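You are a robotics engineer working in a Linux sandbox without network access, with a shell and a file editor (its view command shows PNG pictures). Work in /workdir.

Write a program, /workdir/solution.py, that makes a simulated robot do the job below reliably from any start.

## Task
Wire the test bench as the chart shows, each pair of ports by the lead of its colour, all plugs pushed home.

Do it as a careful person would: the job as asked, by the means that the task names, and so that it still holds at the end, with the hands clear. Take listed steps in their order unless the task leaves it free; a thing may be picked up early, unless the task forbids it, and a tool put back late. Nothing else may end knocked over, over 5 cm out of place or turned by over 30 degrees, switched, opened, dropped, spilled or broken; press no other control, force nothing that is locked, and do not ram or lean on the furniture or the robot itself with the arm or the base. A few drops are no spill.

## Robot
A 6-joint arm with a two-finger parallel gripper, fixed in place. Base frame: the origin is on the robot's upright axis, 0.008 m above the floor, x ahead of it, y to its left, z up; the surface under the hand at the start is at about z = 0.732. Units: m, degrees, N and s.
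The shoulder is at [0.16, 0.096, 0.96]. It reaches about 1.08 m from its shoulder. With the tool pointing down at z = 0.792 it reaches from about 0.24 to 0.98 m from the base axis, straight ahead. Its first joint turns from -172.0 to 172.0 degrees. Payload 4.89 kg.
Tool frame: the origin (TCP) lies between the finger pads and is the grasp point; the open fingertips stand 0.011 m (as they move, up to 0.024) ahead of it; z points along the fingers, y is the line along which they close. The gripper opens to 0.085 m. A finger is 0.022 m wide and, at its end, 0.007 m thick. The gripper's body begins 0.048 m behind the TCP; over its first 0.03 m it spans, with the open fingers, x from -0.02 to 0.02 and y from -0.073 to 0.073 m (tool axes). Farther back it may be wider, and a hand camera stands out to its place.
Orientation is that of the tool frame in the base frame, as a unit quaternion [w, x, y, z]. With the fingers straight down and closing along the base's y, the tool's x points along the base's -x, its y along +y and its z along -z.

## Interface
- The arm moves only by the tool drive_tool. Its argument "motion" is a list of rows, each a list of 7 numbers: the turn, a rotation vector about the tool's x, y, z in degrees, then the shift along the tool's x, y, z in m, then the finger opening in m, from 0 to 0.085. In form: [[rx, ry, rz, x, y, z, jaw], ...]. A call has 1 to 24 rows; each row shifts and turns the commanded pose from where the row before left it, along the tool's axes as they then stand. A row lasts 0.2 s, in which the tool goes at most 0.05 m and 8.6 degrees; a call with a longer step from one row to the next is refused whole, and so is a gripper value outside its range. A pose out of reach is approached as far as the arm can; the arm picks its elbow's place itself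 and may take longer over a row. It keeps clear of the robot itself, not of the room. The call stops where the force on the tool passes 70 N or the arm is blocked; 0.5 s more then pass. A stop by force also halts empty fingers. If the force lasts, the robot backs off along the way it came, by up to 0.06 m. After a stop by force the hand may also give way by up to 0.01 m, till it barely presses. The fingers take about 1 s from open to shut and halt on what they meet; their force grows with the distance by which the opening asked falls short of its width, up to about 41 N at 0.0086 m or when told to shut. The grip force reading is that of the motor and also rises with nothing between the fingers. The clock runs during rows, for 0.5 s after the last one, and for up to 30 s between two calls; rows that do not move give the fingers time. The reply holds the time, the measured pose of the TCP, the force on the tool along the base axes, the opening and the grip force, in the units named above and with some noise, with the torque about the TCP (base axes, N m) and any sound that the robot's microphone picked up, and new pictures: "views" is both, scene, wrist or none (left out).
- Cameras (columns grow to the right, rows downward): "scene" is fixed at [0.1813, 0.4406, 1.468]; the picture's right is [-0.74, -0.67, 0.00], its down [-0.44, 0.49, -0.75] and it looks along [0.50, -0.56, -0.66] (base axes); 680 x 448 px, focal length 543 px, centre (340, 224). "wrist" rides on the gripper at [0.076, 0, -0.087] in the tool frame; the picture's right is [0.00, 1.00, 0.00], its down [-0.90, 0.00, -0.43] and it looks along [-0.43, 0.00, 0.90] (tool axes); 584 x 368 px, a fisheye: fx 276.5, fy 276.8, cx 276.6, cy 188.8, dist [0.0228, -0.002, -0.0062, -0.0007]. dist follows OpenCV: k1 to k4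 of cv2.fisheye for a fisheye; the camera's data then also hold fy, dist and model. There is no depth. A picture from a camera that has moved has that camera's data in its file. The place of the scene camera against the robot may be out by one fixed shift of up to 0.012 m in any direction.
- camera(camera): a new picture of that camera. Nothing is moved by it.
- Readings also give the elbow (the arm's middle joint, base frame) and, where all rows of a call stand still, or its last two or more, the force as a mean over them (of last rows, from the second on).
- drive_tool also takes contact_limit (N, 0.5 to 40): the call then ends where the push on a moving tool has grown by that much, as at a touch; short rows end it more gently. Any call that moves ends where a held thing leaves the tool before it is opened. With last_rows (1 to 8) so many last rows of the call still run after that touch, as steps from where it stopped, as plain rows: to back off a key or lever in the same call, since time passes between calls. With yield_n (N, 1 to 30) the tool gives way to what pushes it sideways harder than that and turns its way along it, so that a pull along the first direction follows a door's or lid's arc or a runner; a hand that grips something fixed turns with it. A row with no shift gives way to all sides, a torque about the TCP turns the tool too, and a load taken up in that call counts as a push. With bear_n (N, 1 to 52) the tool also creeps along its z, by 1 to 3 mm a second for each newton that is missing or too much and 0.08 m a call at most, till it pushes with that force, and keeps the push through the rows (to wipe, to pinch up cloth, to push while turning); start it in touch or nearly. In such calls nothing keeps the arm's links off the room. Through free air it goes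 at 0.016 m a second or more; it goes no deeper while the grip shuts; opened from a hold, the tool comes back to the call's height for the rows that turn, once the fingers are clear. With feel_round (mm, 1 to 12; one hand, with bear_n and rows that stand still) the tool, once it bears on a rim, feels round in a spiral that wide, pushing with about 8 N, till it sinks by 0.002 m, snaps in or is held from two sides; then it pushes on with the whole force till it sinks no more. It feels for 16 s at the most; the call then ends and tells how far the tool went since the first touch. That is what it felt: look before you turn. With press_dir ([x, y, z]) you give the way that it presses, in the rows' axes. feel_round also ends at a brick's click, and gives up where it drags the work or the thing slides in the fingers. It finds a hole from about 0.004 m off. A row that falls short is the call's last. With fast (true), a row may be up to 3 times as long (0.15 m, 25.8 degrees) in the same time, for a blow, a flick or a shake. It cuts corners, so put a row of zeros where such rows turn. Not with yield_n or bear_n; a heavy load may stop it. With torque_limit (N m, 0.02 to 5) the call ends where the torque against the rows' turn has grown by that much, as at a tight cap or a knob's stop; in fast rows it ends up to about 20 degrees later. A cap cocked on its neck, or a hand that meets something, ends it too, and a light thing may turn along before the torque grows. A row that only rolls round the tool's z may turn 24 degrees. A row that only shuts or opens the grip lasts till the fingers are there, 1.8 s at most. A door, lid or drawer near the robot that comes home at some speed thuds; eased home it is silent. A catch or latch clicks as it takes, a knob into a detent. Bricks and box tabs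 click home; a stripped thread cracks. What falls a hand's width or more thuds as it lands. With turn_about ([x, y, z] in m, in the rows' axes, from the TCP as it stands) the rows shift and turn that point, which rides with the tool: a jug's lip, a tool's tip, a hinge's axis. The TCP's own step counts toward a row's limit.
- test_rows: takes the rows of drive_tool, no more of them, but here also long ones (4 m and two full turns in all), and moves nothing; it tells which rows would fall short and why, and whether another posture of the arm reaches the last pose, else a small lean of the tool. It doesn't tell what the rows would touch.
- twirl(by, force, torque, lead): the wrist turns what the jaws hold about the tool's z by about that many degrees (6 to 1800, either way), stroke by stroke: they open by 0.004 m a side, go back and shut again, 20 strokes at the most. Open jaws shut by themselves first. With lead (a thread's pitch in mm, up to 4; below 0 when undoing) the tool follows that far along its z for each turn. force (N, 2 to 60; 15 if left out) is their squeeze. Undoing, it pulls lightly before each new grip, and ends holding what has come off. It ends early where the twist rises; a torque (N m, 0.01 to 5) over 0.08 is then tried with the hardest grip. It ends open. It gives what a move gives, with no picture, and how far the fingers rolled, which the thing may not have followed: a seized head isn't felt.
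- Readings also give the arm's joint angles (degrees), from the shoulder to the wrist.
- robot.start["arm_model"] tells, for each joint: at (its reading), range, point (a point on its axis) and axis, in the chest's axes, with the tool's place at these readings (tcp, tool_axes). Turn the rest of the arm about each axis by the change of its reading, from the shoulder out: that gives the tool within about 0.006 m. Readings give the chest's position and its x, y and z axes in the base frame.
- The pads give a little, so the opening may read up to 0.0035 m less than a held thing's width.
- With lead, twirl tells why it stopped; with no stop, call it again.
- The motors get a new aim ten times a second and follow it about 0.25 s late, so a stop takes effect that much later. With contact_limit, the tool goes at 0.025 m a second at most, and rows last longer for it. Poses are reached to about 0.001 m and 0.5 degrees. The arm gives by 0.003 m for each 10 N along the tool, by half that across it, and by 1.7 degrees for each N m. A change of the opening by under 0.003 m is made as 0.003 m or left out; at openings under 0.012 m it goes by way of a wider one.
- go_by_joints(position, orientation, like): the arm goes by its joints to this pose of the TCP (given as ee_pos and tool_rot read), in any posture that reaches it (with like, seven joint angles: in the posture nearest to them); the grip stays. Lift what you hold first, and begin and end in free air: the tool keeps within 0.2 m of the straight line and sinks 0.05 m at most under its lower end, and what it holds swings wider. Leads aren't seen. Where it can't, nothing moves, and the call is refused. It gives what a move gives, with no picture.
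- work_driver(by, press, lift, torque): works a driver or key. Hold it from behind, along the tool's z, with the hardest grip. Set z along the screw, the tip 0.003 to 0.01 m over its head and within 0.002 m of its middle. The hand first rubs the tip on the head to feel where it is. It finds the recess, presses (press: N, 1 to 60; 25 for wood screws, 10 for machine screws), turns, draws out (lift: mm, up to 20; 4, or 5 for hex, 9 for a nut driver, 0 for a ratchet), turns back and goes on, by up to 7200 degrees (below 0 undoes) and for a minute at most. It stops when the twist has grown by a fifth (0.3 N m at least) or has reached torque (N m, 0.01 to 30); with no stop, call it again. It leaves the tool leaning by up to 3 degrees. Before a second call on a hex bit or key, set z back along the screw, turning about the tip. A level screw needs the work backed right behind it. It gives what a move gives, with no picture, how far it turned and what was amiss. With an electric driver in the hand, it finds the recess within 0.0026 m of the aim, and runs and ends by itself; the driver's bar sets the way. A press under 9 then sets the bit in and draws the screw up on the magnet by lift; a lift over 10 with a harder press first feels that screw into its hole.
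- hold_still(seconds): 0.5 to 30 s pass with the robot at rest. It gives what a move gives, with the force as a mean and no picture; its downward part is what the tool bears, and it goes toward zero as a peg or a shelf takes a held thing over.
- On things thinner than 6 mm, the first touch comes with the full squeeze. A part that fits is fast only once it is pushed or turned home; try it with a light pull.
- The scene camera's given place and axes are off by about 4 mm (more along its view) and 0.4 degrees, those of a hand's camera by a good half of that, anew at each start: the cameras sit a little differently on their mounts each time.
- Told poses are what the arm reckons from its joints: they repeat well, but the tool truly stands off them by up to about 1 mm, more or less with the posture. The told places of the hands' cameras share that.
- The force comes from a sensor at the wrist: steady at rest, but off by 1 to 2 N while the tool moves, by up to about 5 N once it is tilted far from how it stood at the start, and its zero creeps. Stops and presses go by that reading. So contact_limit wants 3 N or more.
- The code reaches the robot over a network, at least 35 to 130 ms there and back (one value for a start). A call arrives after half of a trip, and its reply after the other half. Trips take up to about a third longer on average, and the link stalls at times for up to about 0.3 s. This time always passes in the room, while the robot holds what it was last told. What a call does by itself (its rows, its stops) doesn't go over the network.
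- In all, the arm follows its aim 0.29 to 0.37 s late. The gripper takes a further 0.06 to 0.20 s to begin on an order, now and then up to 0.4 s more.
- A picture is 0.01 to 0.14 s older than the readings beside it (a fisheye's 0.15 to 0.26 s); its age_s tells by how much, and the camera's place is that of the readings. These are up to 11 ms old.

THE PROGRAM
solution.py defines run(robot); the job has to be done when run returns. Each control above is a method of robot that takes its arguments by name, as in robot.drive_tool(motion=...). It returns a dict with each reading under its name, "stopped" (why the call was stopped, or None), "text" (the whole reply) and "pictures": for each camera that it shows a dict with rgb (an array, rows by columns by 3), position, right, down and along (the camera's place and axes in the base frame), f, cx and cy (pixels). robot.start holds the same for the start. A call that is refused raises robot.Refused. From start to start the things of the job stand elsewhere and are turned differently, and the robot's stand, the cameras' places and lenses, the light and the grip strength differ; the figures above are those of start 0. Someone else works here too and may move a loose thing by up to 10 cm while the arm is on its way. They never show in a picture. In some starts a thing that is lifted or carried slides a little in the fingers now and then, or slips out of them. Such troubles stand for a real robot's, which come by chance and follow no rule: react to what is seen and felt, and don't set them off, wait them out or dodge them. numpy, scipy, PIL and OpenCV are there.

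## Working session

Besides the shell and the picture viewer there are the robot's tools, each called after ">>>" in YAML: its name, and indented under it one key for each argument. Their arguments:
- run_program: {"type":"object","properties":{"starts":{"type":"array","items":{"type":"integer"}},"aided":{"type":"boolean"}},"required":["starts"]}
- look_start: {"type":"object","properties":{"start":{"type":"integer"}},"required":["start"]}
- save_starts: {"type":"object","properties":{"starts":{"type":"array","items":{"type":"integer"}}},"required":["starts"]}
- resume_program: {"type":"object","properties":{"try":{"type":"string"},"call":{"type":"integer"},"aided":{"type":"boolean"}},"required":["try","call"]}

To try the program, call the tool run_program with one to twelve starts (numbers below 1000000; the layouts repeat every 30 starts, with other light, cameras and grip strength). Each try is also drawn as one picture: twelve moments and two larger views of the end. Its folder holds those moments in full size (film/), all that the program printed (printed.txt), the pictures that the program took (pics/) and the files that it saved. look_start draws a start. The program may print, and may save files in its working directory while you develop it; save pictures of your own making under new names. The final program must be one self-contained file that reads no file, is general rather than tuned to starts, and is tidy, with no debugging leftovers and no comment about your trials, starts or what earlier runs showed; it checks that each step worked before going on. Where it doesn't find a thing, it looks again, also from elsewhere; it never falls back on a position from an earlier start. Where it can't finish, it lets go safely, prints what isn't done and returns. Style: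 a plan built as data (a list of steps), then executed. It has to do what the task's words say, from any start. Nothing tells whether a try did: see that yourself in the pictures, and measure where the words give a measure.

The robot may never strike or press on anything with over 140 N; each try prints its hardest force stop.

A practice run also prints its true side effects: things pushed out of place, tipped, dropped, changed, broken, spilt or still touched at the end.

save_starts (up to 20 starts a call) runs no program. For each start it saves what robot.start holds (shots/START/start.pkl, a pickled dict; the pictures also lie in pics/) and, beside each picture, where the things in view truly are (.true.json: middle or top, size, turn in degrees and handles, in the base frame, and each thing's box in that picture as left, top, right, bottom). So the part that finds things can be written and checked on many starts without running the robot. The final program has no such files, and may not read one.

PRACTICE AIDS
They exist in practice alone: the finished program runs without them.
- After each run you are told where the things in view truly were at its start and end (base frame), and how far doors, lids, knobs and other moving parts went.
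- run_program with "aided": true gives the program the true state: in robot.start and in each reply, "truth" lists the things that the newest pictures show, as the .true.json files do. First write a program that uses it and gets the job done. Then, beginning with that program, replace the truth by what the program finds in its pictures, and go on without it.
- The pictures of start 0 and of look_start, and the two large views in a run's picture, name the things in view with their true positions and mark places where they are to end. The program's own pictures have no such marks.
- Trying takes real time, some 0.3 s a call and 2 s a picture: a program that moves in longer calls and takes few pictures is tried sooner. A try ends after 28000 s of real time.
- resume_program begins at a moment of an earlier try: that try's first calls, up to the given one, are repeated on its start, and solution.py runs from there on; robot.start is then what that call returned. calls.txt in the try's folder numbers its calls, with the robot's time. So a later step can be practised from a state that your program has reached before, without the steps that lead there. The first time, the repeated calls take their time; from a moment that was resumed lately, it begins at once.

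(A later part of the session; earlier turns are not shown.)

View /workdir/tmp/a.png

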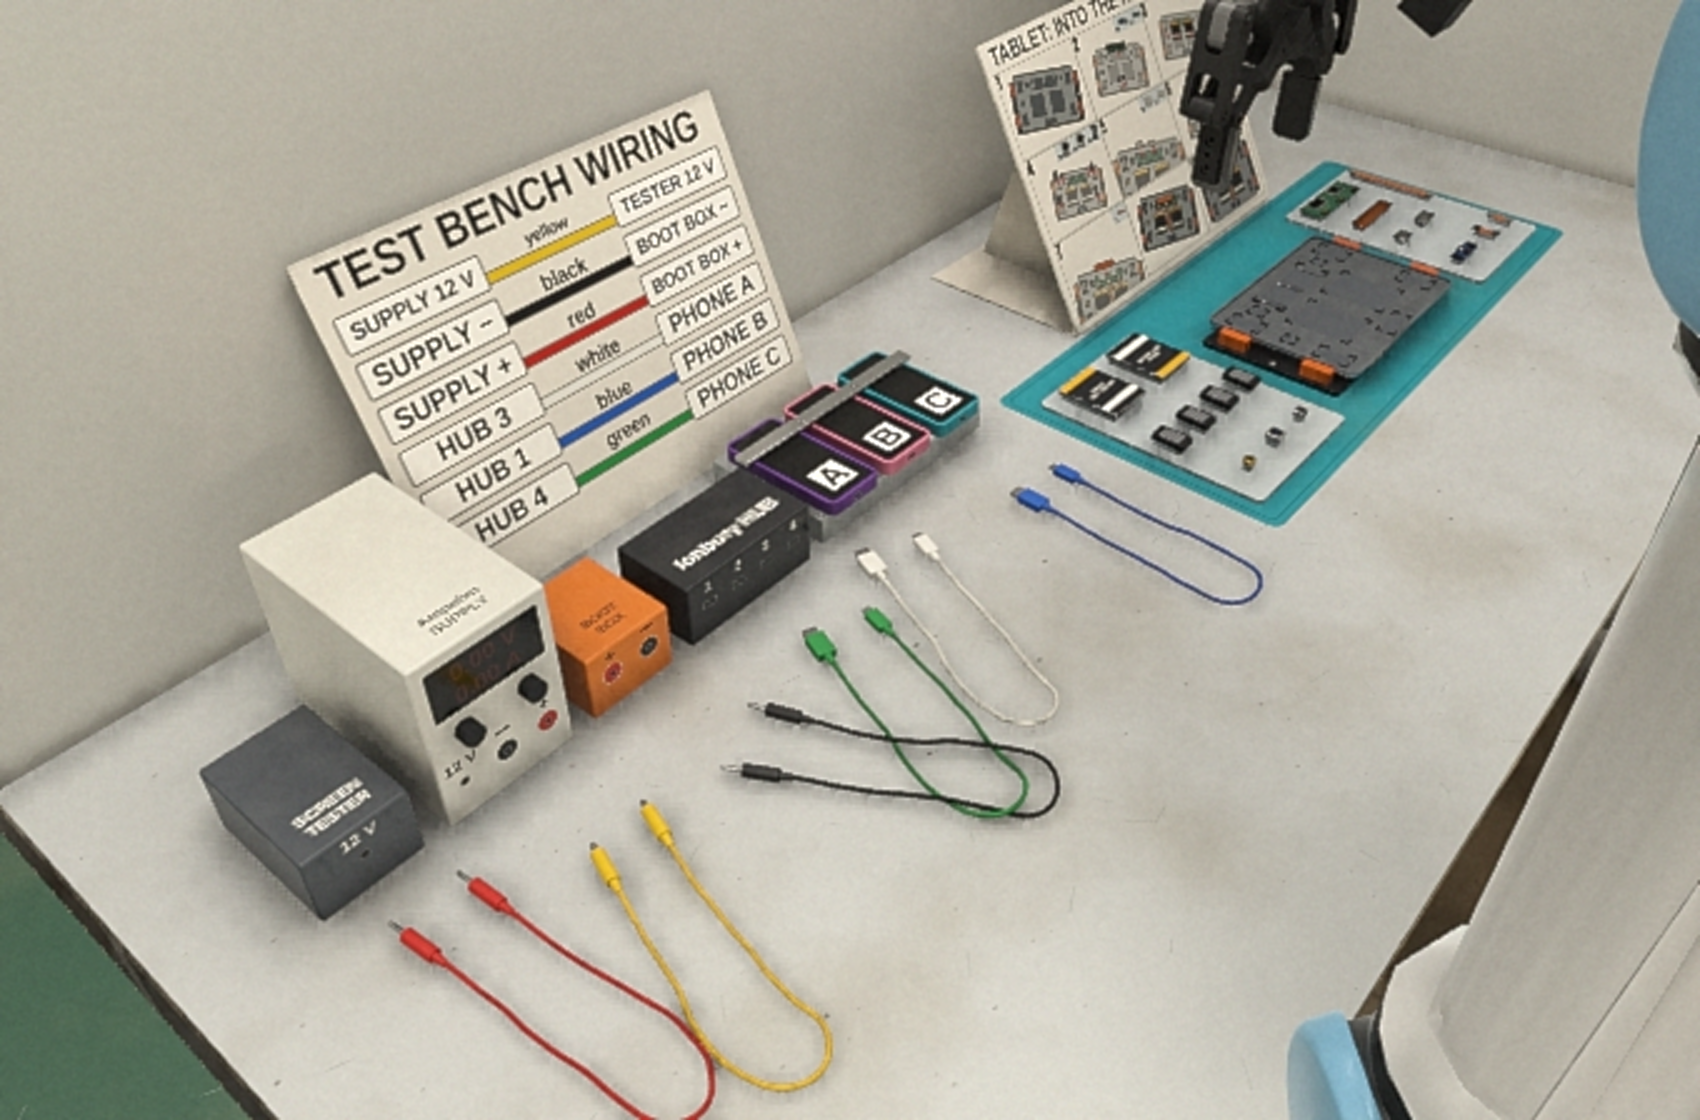

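View /workdir/tmp/sc0.png

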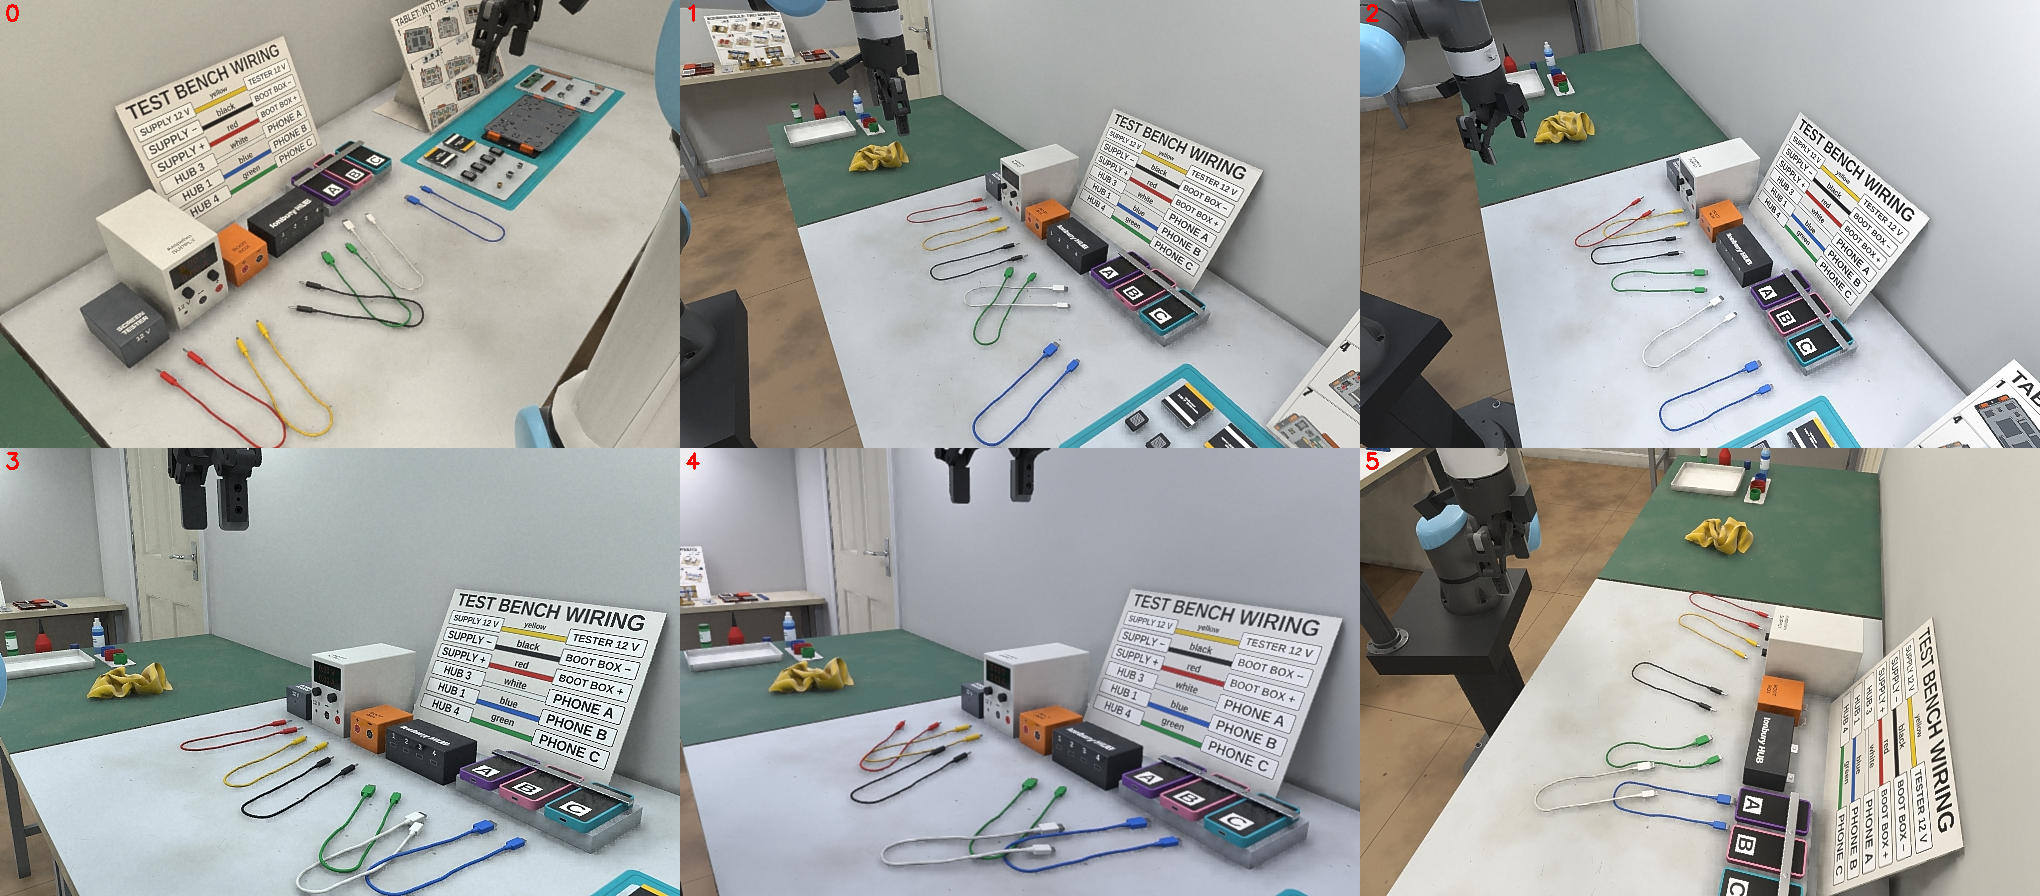

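View /workdir/tmp/sc1.png

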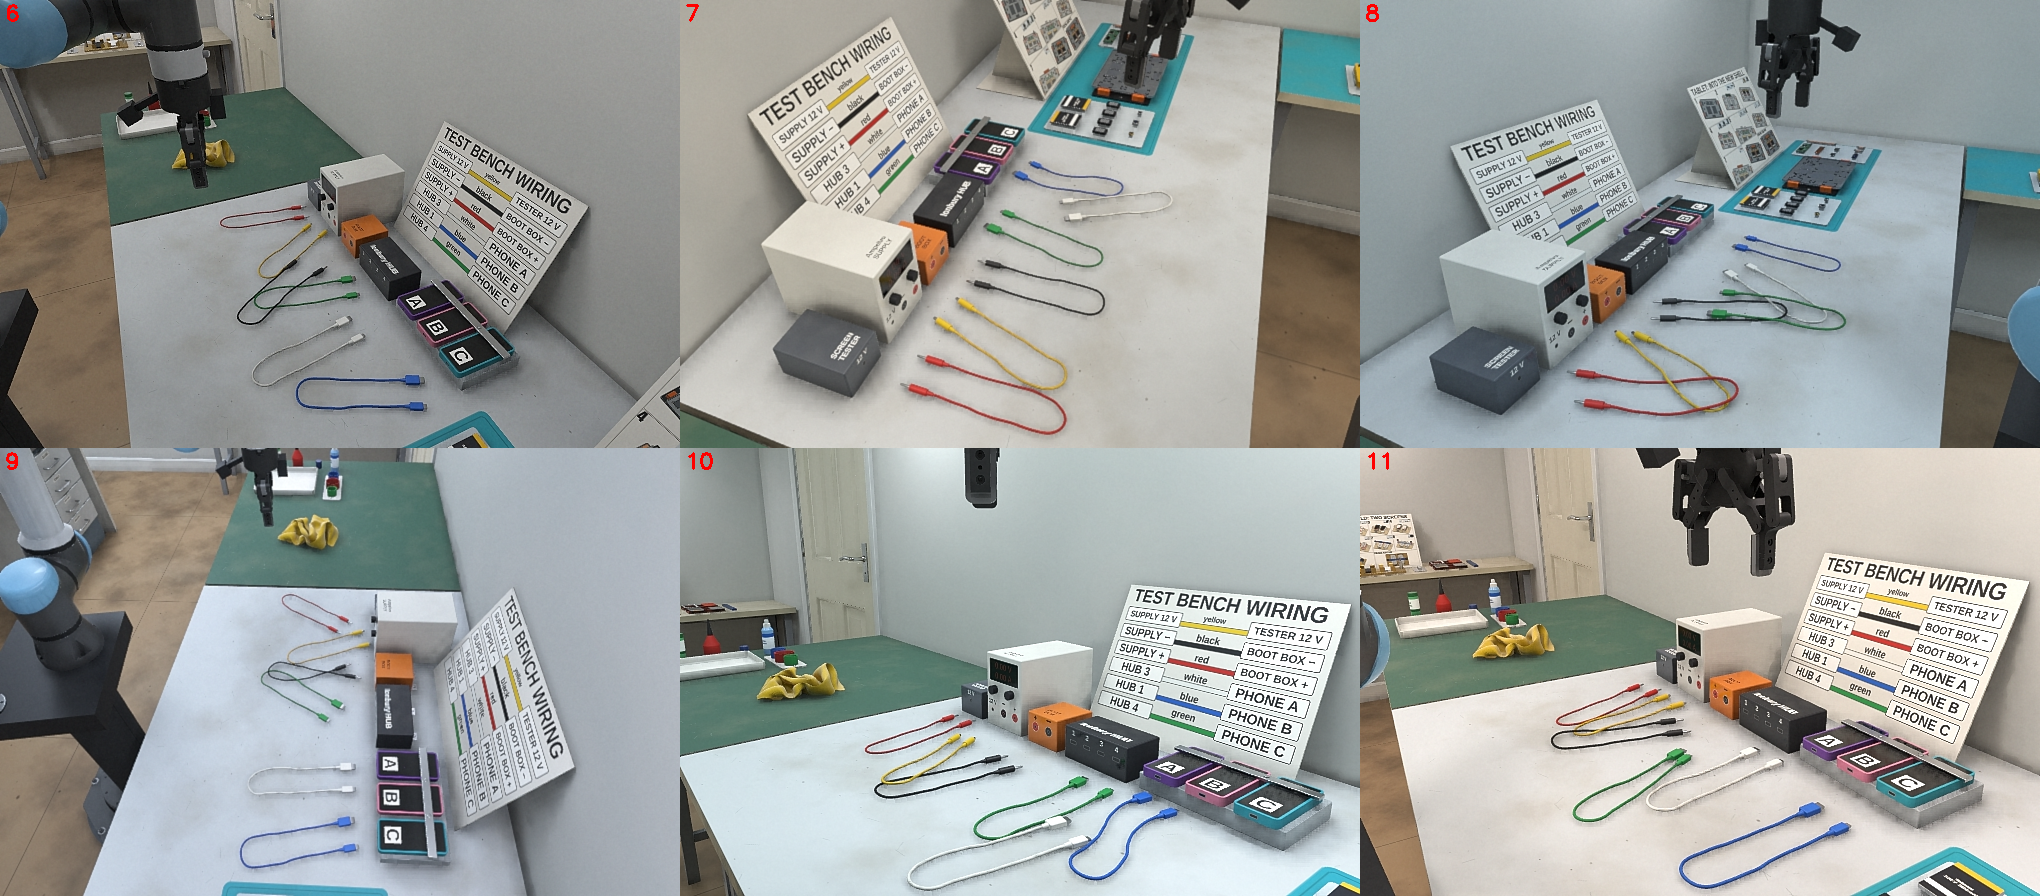

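View /workdir/tmp/sc2.png

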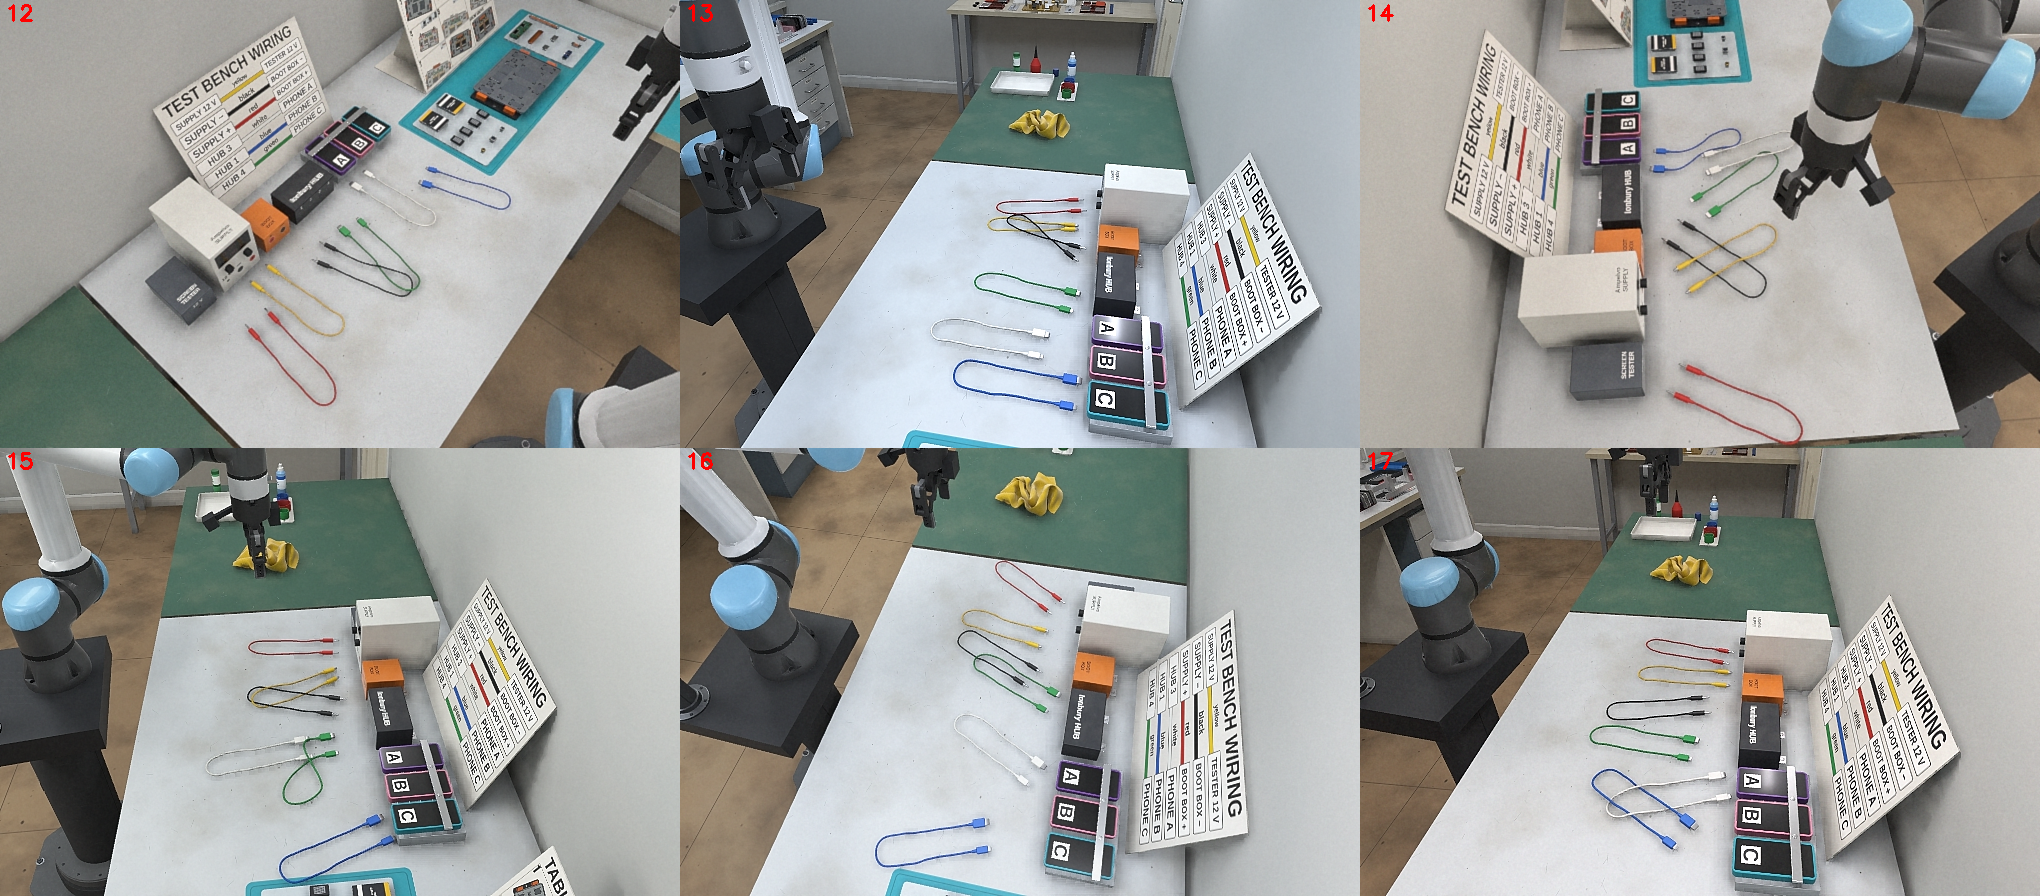

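View /workdir/tmp/sc3.png

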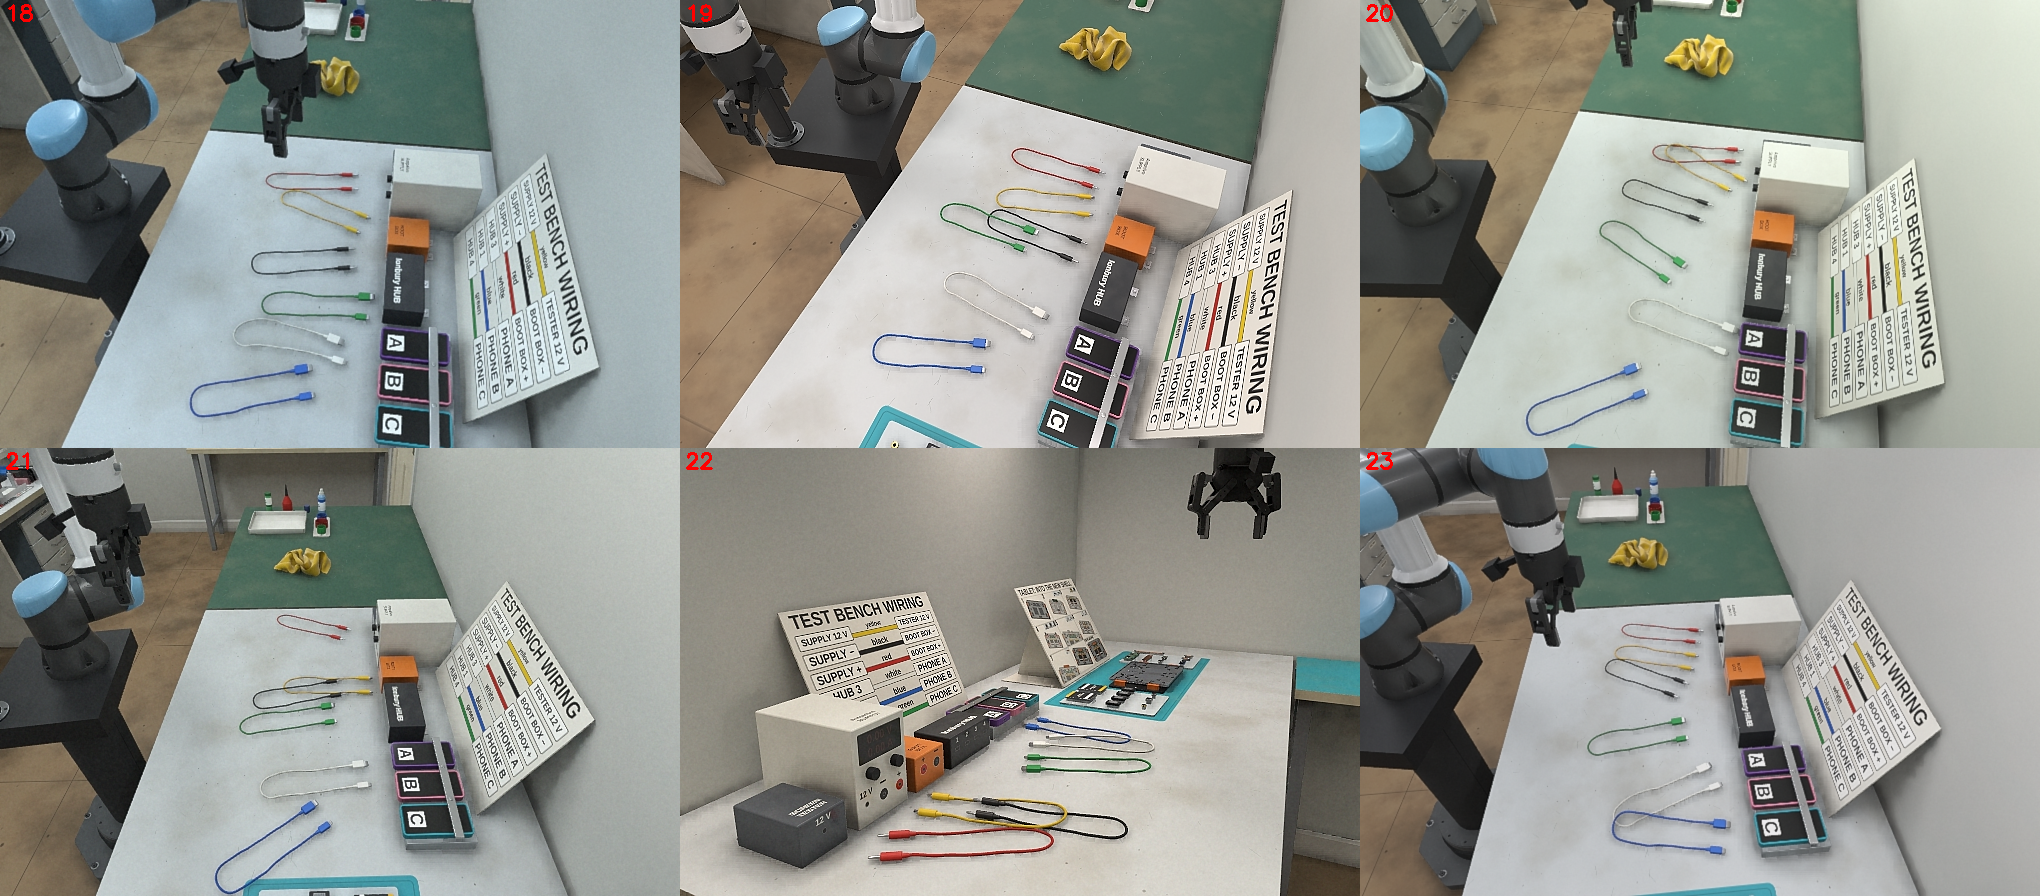

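View /workdir/tmp/sc4.png

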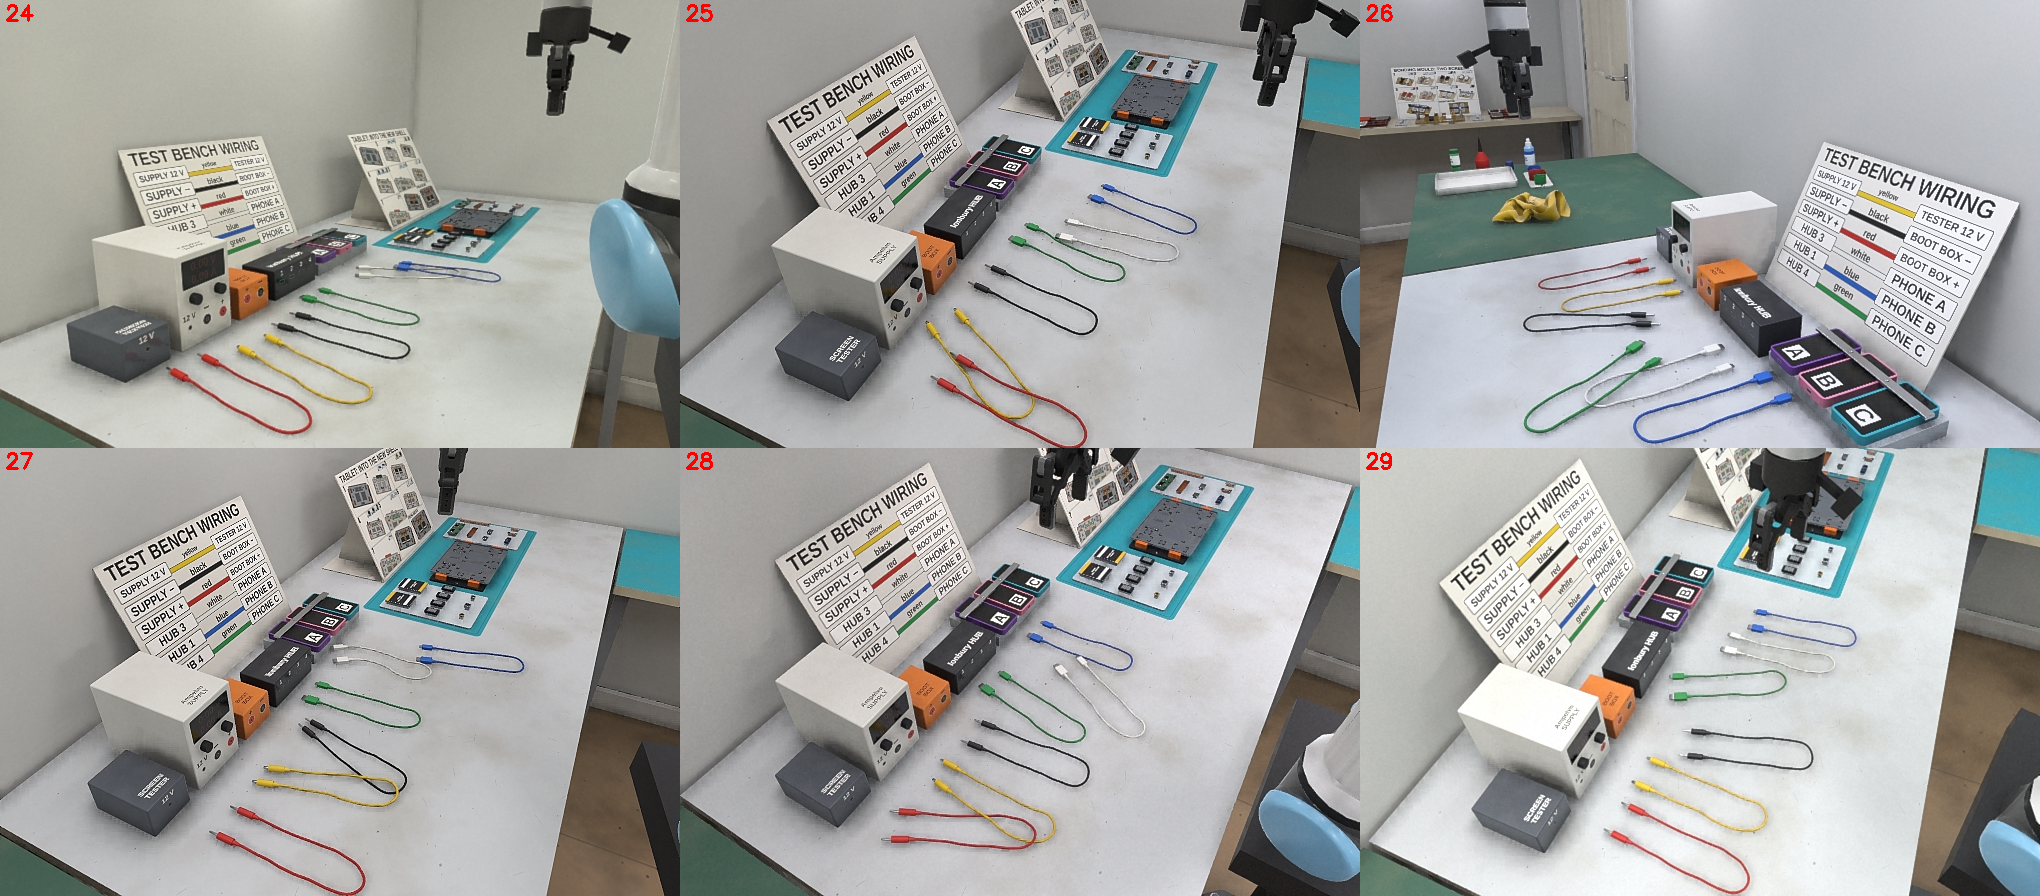

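```bash
cd /workdir; cat > tmp/t.py <<'E'
import json,numpy as np
for s in range(30):
    T=json.load(open(f'shots/{s}/pics/000_scene.true.json'))['things']
    P=[t for t in T if 'plug' in t['name']]
    print(s,P[0]['foot_top_z'][0],' '.join(f"{t['name'][0]}({t['centre'][0]:.2f},{t['centre'][1]:.2f},{t['yaw']+90:.0f})" for t in P[::2]), [t['centre'][:2] for t in T if 'blue' in t['name']], [t['tilt'] for t in P if abs(t['tilt']-90)>2])
E
python3 tmp/t.py
```

```text
0 0.732 r(0.71,0.26,7) y(0.67,0.14,-17) b(0.65,0.02,31) g(0.71,-0.11,-20) w(0.74,-0.21,-21) [[0.568, -0.393]] []
1 0.741 r(0.78,0.28,-9) y(0.77,0.17,-4) b(0.76,0.04,-6) g(0.70,-0.04,45) w(0.77,-0.15,-34) [[0.559, -0.341]] [87, 87]
2 0.731 r(0.35,0.66,67) y(0.48,0.66,34) b(0.50,0.56,29) g(0.61,0.47,19) w(0.67,0.41,56) [[0.717, 0.175]] []
3 0.746 r(0.73,0.29,-2) y(0.72,0.18,21) b(0.71,0.07,21) g(0.71,-0.06,37) w(0.71,-0.17,10) [[0.656, -0.258]] []
4 0.738 r(0.64,0.14,37) y(0.72,0.03,-8) b(0.62,-0.02,10) g(0.65,-0.23,19) w(0.57,-0.34,-28) [[0.554, -0.39]] [82]
5 0.747 r(0.82,-0.02,-31) y(0.78,-0.13,-39) b(0.69,-0.29,-29) g(0.66,-0.41,25) w(0.54,-0.48,11) [[0.573, -0.553]] [87]
6 0.746 r(0.78,0.36,-2) y(0.78,0.26,41) b(0.72,0.13,39) g(0.83,0.04,-4) w(0.79,-0.09,17) [[0.744, -0.246]] []
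7 0.742 r(0.68,0.15,16) y(0.73,0.04,-2) b(0.74,-0.06,17) g(0.81,-0.19,4) w(0.70,-0.31,46) [[0.744, -0.414]] []
8 0.735 r(0.62,0.33,25) y(0.69,0.20,-12) b(0.67,0.12,37) g(0.60,0.06,25) w(0.66,-0.07,-20) [[0.586, -0.222]] [87, 84]
9 0.736 r(0.77,0.07,-44) y(0.80,0.02,12) b(0.74,-0.10,194) g(0.71,-0.22,-42) w(0.71,-0.39,-5) [[0.568, -0.536]] [95]
10 0.734 r(0.53,0.63,47) y(0.55,0.51,62) b(0.63,0.41,27) g(0.76,0.32,43) w(0.71,0.20,26) [[0.776, 0.154]] []
11 0.741 r(0.72,0.24,11) y(0.72,0.15,3) b(0.67,0.04,-23) g(0.60,-0.07,12) w(0.69,-0.14,1) [[0.511, -0.323]] []
12 0.74 r(0.74,0.28,-2) y(0.82,0.20,7) b(0.76,0.06,19) g(0.78,-0.04,-2) w(0.85,-0.15,6) [[0.621, -0.349]] []
13 0.741 r(0.73,0.47,23) y(0.75,0.35,12) b(0.78,0.27,175) g(0.81,0.13,1) w(0.79,-0.01,8) [[0.755, -0.126]] [93]
14 0.737 r(0.28,0.66,31) y(0.43,0.52,88) b(0.54,0.50,19) g(0.55,0.38,92) w(0.64,0.31,77) [[0.7, 0.282]] [87]
15 0.748 r(0.73,0.03,-14) y(0.71,-0.09,13) b(0.70,-0.20,-24) g(0.65,-0.31,-1) w(0.59,-0.31,0) [[0.576, -0.607]] []
16 0.738 r(0.64,0.37,-32) y(0.62,0.26,-5) b(0.63,0.14,-23) g(0.69,0.08,-20) w(0.69,-0.10,-25) [[0.5, -0.322]] []
17 0.749 r(0.68,0.23,-6) y(0.70,0.14,4) b(0.66,0.03,17) g(0.67,-0.11,-1) w(0.74,-0.19,22) [[0.591, -0.276]] []
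18 0.731 r(0.60,0.27,11) y(0.66,0.13,-16) b(0.64,0.03,16) g(0.71,-0.09,10) w(0.67,-0.20,-9) [[0.52, -0.34]] []
19 0.744 r(0.69,-0.12,-13) y(0.67,-0.20,2) b(0.66,-0.33,-16) g(0.55,-0.32,-14) w(0.60,-0.51,-21) [[0.379, -0.632]] []
20 0.74 r(0.78,0.23,-5) y(0.79,0.12,-34) b(0.70,0.04,-22) g(0.65,-0.13,-37) w(0.76,-0.28,-21) [[0.46, -0.437]] [87]
21 0.743 r(0.77,0.10,-31) y(0.79,-0.12,-10) b(0.71,-0.12,4) g(0.68,-0.21,1) w(0.73,-0.39,-1) [[0.514, -0.557]] []
22 0.738 r(0.23,0.73,93) y(0.34,0.69,73) b(0.33,0.61,69) g(0.49,0.52,84) w(0.60,0.49,83) [[0.668, 0.381]] [87]
23 0.747 r(0.74,0.29,-5) y(0.74,0.18,-9) b(0.72,0.08,-22) g(0.72,-0.05,16) w(0.79,-0.17,32) [[0.711, -0.318]] []
24 0.73 r(0.76,0.08,-12) y(0.71,-0.01,-17) b(0.70,-0.11,-4) g(0.72,-0.24,-9) w(0.68,-0.40,22) [[0.503, -0.508]] []
25 0.734 r(0.74,0.14,-18) y(0.80,0.04,-42) b(0.75,-0.07,-18) g(0.72,-0.20,-19) w(0.63,-0.23,-7) [[0.467, -0.354]] []
26 0.749 r(0.73,0.08,-7) y(0.73,-0.05,-13) b(0.63,-0.14,-35) g(0.58,-0.22,22) w(0.68,-0.29,-6) [[0.577, -0.406]] [85]
27 0.734 r(0.78,0.07,-13) y(0.75,-0.04,3) b(0.72,-0.17,-35) g(0.74,-0.26,-11) w(0.71,-0.40,22) [[0.412, -0.478]] []
28 0.73 r(0.62,0.36,32) y(0.62,0.24,-6) b(0.62,0.15,7) g(0.68,0.02,-9) w(0.58,-0.10,-26) [[0.555, -0.189]] []
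29 0.736 r(0.60,0.36,10) y(0.62,0.27,11) b(0.59,0.18,30) g(0.69,0.08,41) w(0.68,-0.07,19) [[0.567, -0.23]] []
```

```bash
cd /workdir; mkdir -p src; cat > src/base0.py <<'E'
import pickle, time
import numpy as np, cv2
from scipy.spatial.transform import Rotation as Rot

def attitude(heading, tilt):
    h, t = np.radians([heading, tilt])
    f = np.array([np.cos(h), np.sin(h), 0.0]); y = np.array([-np.sin(h), np.cos(h), 0.0])
    z = f*np.sin(t) - np.array([0, 0, 1.0])*np.cos(t)
    return np.column_stack([np.cross(y, z), y, z])

class Arm:
    def __init__(s, robot):
        s.robot = robot; s.note(robot.start); s.jaw = min(0.085, robot.start['grip_width']); s.log = []
        s.cp, s.cR = s.p.copy(), s.R.copy()
    def note(s, r):
        s.r = r; s.p = np.array(r['ee_pos']); w, x, y, z = r['tool_rot']; s.R = Rot.from_quat([x, y, z, w]).as_matrix(); return r
    def rows(s, p, R, jaw, step=0.04, turn=8.0):
        p0, R0 = s.cp, s.cR
        rv = Rot.from_matrix(R0.T@R).as_rotvec()
        n = max(1, int(np.ceil(max(np.linalg.norm(p-p0)/step, np.degrees(np.linalg.norm(rv))/turn))))
        return [[*np.degrees(rv/n), *((R0@Rot.from_rotvec(rv*i/n).as_matrix()).T@(p-p0)/n), jaw] for i in range(n)]
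    def go(s, p=None, R=None, jaw=None, step=0.04, rest=0, **kw):
        p = s.cp if p is None else np.array(p, float); R = s.cR if R is None else R
        if jaw is not None: s.jaw = jaw
        rows = s.rows(p, R, s.jaw, step) + [[0]*6+[s.jaw]]*rest
        for i in range(0, len(rows), 24):
            t0=time.time()
            r = s.note(s.robot.drive_tool(motion=[[float(v) for v in q] for q in rows[i:i+24]], **kw))
            print('go', np.round(p,4), 'err', np.round((s.p-p)*1000,1), np.round(np.degrees(Rot.from_matrix(R.T@s.R).as_rotvec()),2), 'F', r['force'], 'w', r['grip_width'], r['gripper_force'], r['stopped'], 't', r['t'], 'real %.1f'%(time.time()-t0))
            if r['stopped']: break
        s.cp, s.cR = (s.p.copy(), s.R.copy()) if r['stopped'] else (p, R)
        return r
    def snap(s, tag='', cam='wrist'):
        t0=time.time()
        r = s.robot.camera(camera=cam)
        pic = dict(r['pictures'][cam]); pic.update(tag=tag, p=s.p.copy(), R=s.R.copy(), truth=r.get('truth'), jaw=s.r['grip_width'])
        s.log.append(pic); pickle.dump(s.log, open('log.pkl', 'wb')); print('snap', len(s.log)-1, tag, 'real %.1f'%(time.time()-t0))
        return pic
E
cat src/base0.py > solution.py; cat >> solution.py <<'E'
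def run(robot):
    a = Arm(robot)
    a.go([0.62,0.0,1.0], attitude(0,0)); a.snap()
    print(a.r['text']); print(a.r.keys())
    for y in (0.27,0.16,0.05,-0.07,-0.2,-0.3):
        a.go([0.70,y,0.84], attitude(0,25), rest=1); a.snap()
    a.snap(cam='scene')
    a.go([0.706,-0.11,0.77], attitude(-20,0), rest=1); a.snap()
    a.go([0.706,-0.11,0.77], attitude(-20,25), rest=1); a.snap()
    a.snap(cam='scene')
    a.go([0.67,0.138,0.77], attitude(-17,0), rest=1); a.snap()
    a.go([0.58,0.05,0.77], attitude(0,0), jaw=0, rest=5); a.snap()
    a.go([0.58,0.05,0.73], attitude(0,0), step=0.002, contact_limit=4); print(a.r['text'])
    print(robot.hold_still(seconds=0.5)['text'])
    a.go([0.58,0.05,0.80], attitude(0,0))
    print(robot.camera(camera='wrist').keys())
E
```

```text
(no output)
```

>>> run_program:
  starts: [0]
  aided: true

```text
start 0: the program ran to its end; ended at 29 s after 28 calls; force stops 0; side effects: none; picture: runs/004_start0/film.png
truly, at the start (base frame, m): red test lead middle [0.587, 0.217, 0.734]; red plug middle [0.714, 0.256, 0.737], turned -83.0 degrees; red plug middle [0.713, 0.204, 0.737], turned -85.0 degrees; yellow test lead middle [0.551, 0.143, 0.734]; yellow plug middle [0.67, 0.138, 0.737], turned -107.0 degrees; yellow plug middle [0.672, 0.091, 0.737], turned -107.0 degrees; black test lead middle [0.556, -0.071, 0.737]; black plug middle [0.652, 0.017, 0.737], turned -59.0 degrees; black plug middle [0.68, -0.035, 0.737], turned -68.0 degrees; green test lead middle [0.58, -0.1, 0.735]; green plug middle [0.706, -0.11, 0.736], turned -110.0 degrees; green plug middle [0.691, -0.162, 0.736], turned -104.0 degrees; white test lead middle [0.614, -0.191, 0.734]; white plug middle [0.739, -0.21, 0.736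], turned -111.0 degrees; white plug middle [0.72, -0.258, 0.736], turned -111.0 degrees; blue test lead middle [0.568, -0.393, 0.734]
truly, at the end (base frame, m): red test lead middle [0.587, 0.217, 0.734]; red plug middle [0.714, 0.256, 0.737], turned -83.0 degrees; red plug middle [0.713, 0.204, 0.737], turned -85.0 degrees; yellow test lead middle [0.551, 0.143, 0.734]; yellow plug middle [0.67, 0.138, 0.737], turned -107.0 degrees; yellow plug middle [0.672, 0.091, 0.737], turned -107.0 degrees; black test lead middle [0.556, -0.071, 0.737]; black plug middle [0.652, 0.017, 0.737], turned -59.0 degrees; black plug middle [0.68, -0.035, 0.737], turned -68.0 degrees; green test lead middle [0.58, -0.1, 0.735]; green plug middle [0.706, -0.11, 0.736], turned -110.0 degrees; green plug middle [0.691, -0.162, 0.736], turned -104.0 degrees; white test lead middle [0.614, -0.191, 0.734]; white plug middle [0.739, -0.21, 0.736], turned -111.0 degrees; white plug middle [0.72, -0.258, 0.736], turned -111.0 degrees; blue test lead middle [0.568, -0.393, 0.734]
p 2  real 0.6
go [0.7  0.05 0.84] err [-0.6  0.2  0.2] [-0.09  0.04  0.14] F [-0.7, 0.0, -0.4] w 0.0853 0.0 None t 8.8 real 0.7
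snap 3  real 0.6
go [ 0.7  -0.07  0.84] err [ 0.1 -0.1  0.1] [0.05 0.04 0.22] F [-0.9, -0.2, -0.4] w 0.0853 0.1 None t 10.5 real 0.7
snap 4  real 0.6
go [ 0.7  -0.2   0.84] err [-0.1 -0.3  0.2] [0.05 0.04 0.22] F [-0.6, 0.2, -0.2] w 0.0853 0.0 None t 12.3 real 0.8
snap 5  real 0.7
go [ 0.7  -0.3   0.84] err [-0.2 -0.2 -0.3] [0.05 0.04 0.22] F [-0.9, 0.3, -0.7] w 0.0853 0.1 None t 14.0 real 0.7
snap 6  real 0.6
snap 7  real 0.3
go [ 0.706 -0.11   0.77 ] err [-0.7  0.5  0.3] [0.13 0.09 0.15] F [-0.6, -0.3, 0.1] w 0.0853 0.1 None t 16.5 real 0.9
snap 8  real 0.6
go [ 0.706 -0.11   0.77 ] err [-0.3  0.1  0.4] [-0.05  0.02  0.07] F [-0.6, 0.0, -0.7] w 0.0853 0.1 None t 18.4 real 0.8
snap 9  real 0.6
snap 10  real 0.4
go [0.67  0.138 0.77 ] err [-0.4  0.5  0. ] [-0.13 -0.1  -0.09] F [-0.3, -0.5, 0.2] w 0.0853 0.0 None t 20.9 real 1.1
snap 11  real 0.6
go [0.58 0.05 0.77] err [-0.1  0.5  0.3] [-0.23 -0.11  0.11] F [-0.3, 0.1, 0.0] w 0.0 31.2 None t 23.6 real 1.3
snap 12  real 0.7
go [0.58 0.05 0.73] err [ 0.1  0.4 25.8] [-0.23 -0.11  0.11] F [-0.1, 0.4, 0.5] w 0.0 31.4 stopped in row 10: the force on the tool changed by as much as was asked; the commanded pose now lies on the row's line, as far along as the tool got t 26.3 real 1.4
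t: 26.3
ee_pos: [0.5801, 0.0504, 0.7558]
tool_rot: [0.001, 0.001, 1.0, 0.002]
force: [-0.1, 0.4, 0.5]
torque: [-0.09, -0.04, 0.01]
grip_width: 0.0
gripper_force: 31.4
joint angles: [-9.4, 28.5, 0.0, 120.5, 149.0, 89.8, -9.3]
elbow: [0.261, -0.0259, 1.334]
joints allow a turn about the tool's z of: [180.0, -160.0]
chest position: [-0.0002, 0.0001, 0.96]
chest axes: [[1.0, 0.0, 0.0], [0.0, 1.0, 0.0], [0.0, 0.0, 1.0]]
stopped in row 10: the force on the tool changed by as much as was asked; the commanded pose now lies on the row's line, as far along as the tool got
t: 27.4
ee_pos: [0.5801, 0.0504, 0.7558]
tool_rot: [0.001, 0.001, 1.0, 0.002]
force: [-0.2, 0.1, 0.3]
mean force: [-0.09, 0.15, 0.39]
torque: [-0.05, -0.03, 0.0]
grip_width: 0.0
gripper_force: 31.2
joint angles: [-9.4, 28.5, 0.0, 120.6, 149.1, 89.8, -9.3]
elbow: [0.261, -0.0259, 1.334]
chest position: [-0.0002, 0.0001, 0.96]
chest axes: [[1.0, 0.0, 0.0], [0.0, 1.0, 0.0], [0.0, 0.0, 1.0]]
go [0.58 0.05 0.8 ] err [0.  0.6 0.2] [0.23 0.23 0.11] F [0.1, 0.3, -0.5] w 0.0 31.2 None t 28.6 real 0.7
dict_keys(['stopped', 'text', 'taken', 'truth', 'pictures'])
```

```bash
cd /workdir; ls runs/004_start0 runs/004_start0/*/ | head -60; cat > tmp/show.py <<'E'
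import pickle,sys,cv2,numpy as np,glob
# usage: show.py run idx,idx scale cols [crop x0,y0,x1,y1]
run=glob.glob(f'/workdir/runs/{sys.argv[1]}*')[0]
L=pickle.load(open(run+'/log.pkl','rb'))
idx=[int(i) for i in sys.argv[2].split(',')]; sc=float(sys.argv[3]); cols=int(sys.argv[4])
ims=[]
for i in idx:
    im=L[i]['rgb'][:,:,::-1]
    if len(sys.argv)>5:
        x0,y0,x1,y1=map(int,sys.argv[5].split(',')); im=im[y0:y1,x0:x1]
    im=cv2.resize(im,None,fx=sc,fy=sc,interpolation=cv2.INTER_CUBIC); cv2.putText(im,f"{i} {L[i]['tag']}",(5,20),0,.6,(0,0,255),2); ims.append(im)
while len(ims)%cols: ims.append(ims[0]*0)
cv2.imwrite('/workdir/tmp/a.png',np.vstack([np.hstack(ims[i:i+cols]) for i in range(0,len(ims),cols)]))
E
python3 tmp/show.py 004 1,2,3,4,5,6 1.7 2
```

```text
runs/004_start0:
calls.txt
film
film.png
log.pkl
pics
printed.txt
solution.py

runs/004_start0/film/:
00_0s.png
01_5s.png
02_5s.png
03_10s.png
04_14s.png
05_14s.png
06_19s.png
07_19s.png
08_24s.png
09_29s.png
10_29s.png
11_29s.png

runs/004_start0/pics/:
000_scene.json
000_scene.png
000_wrist.json
000_wrist.png
002_wrist.json
002_wrist.png
005_wrist.json
005_wrist.png
007_wrist.json
007_wrist.png
009_wrist.json
009_wrist.png
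012_wrist.json
012_wrist.png
014_wrist.json
014_wrist.png
016_wrist.json
016_wrist.png
017_scene.json
017_scene.png
019_wrist.json
019_wrist.png
021_wrist.json
021_wrist.png
022_scene.json
022_scene.png
024_wrist.json
024_wrist.png
027_wrist.json
027_wrist.png
031_wrist.json
031_wrist.png
```

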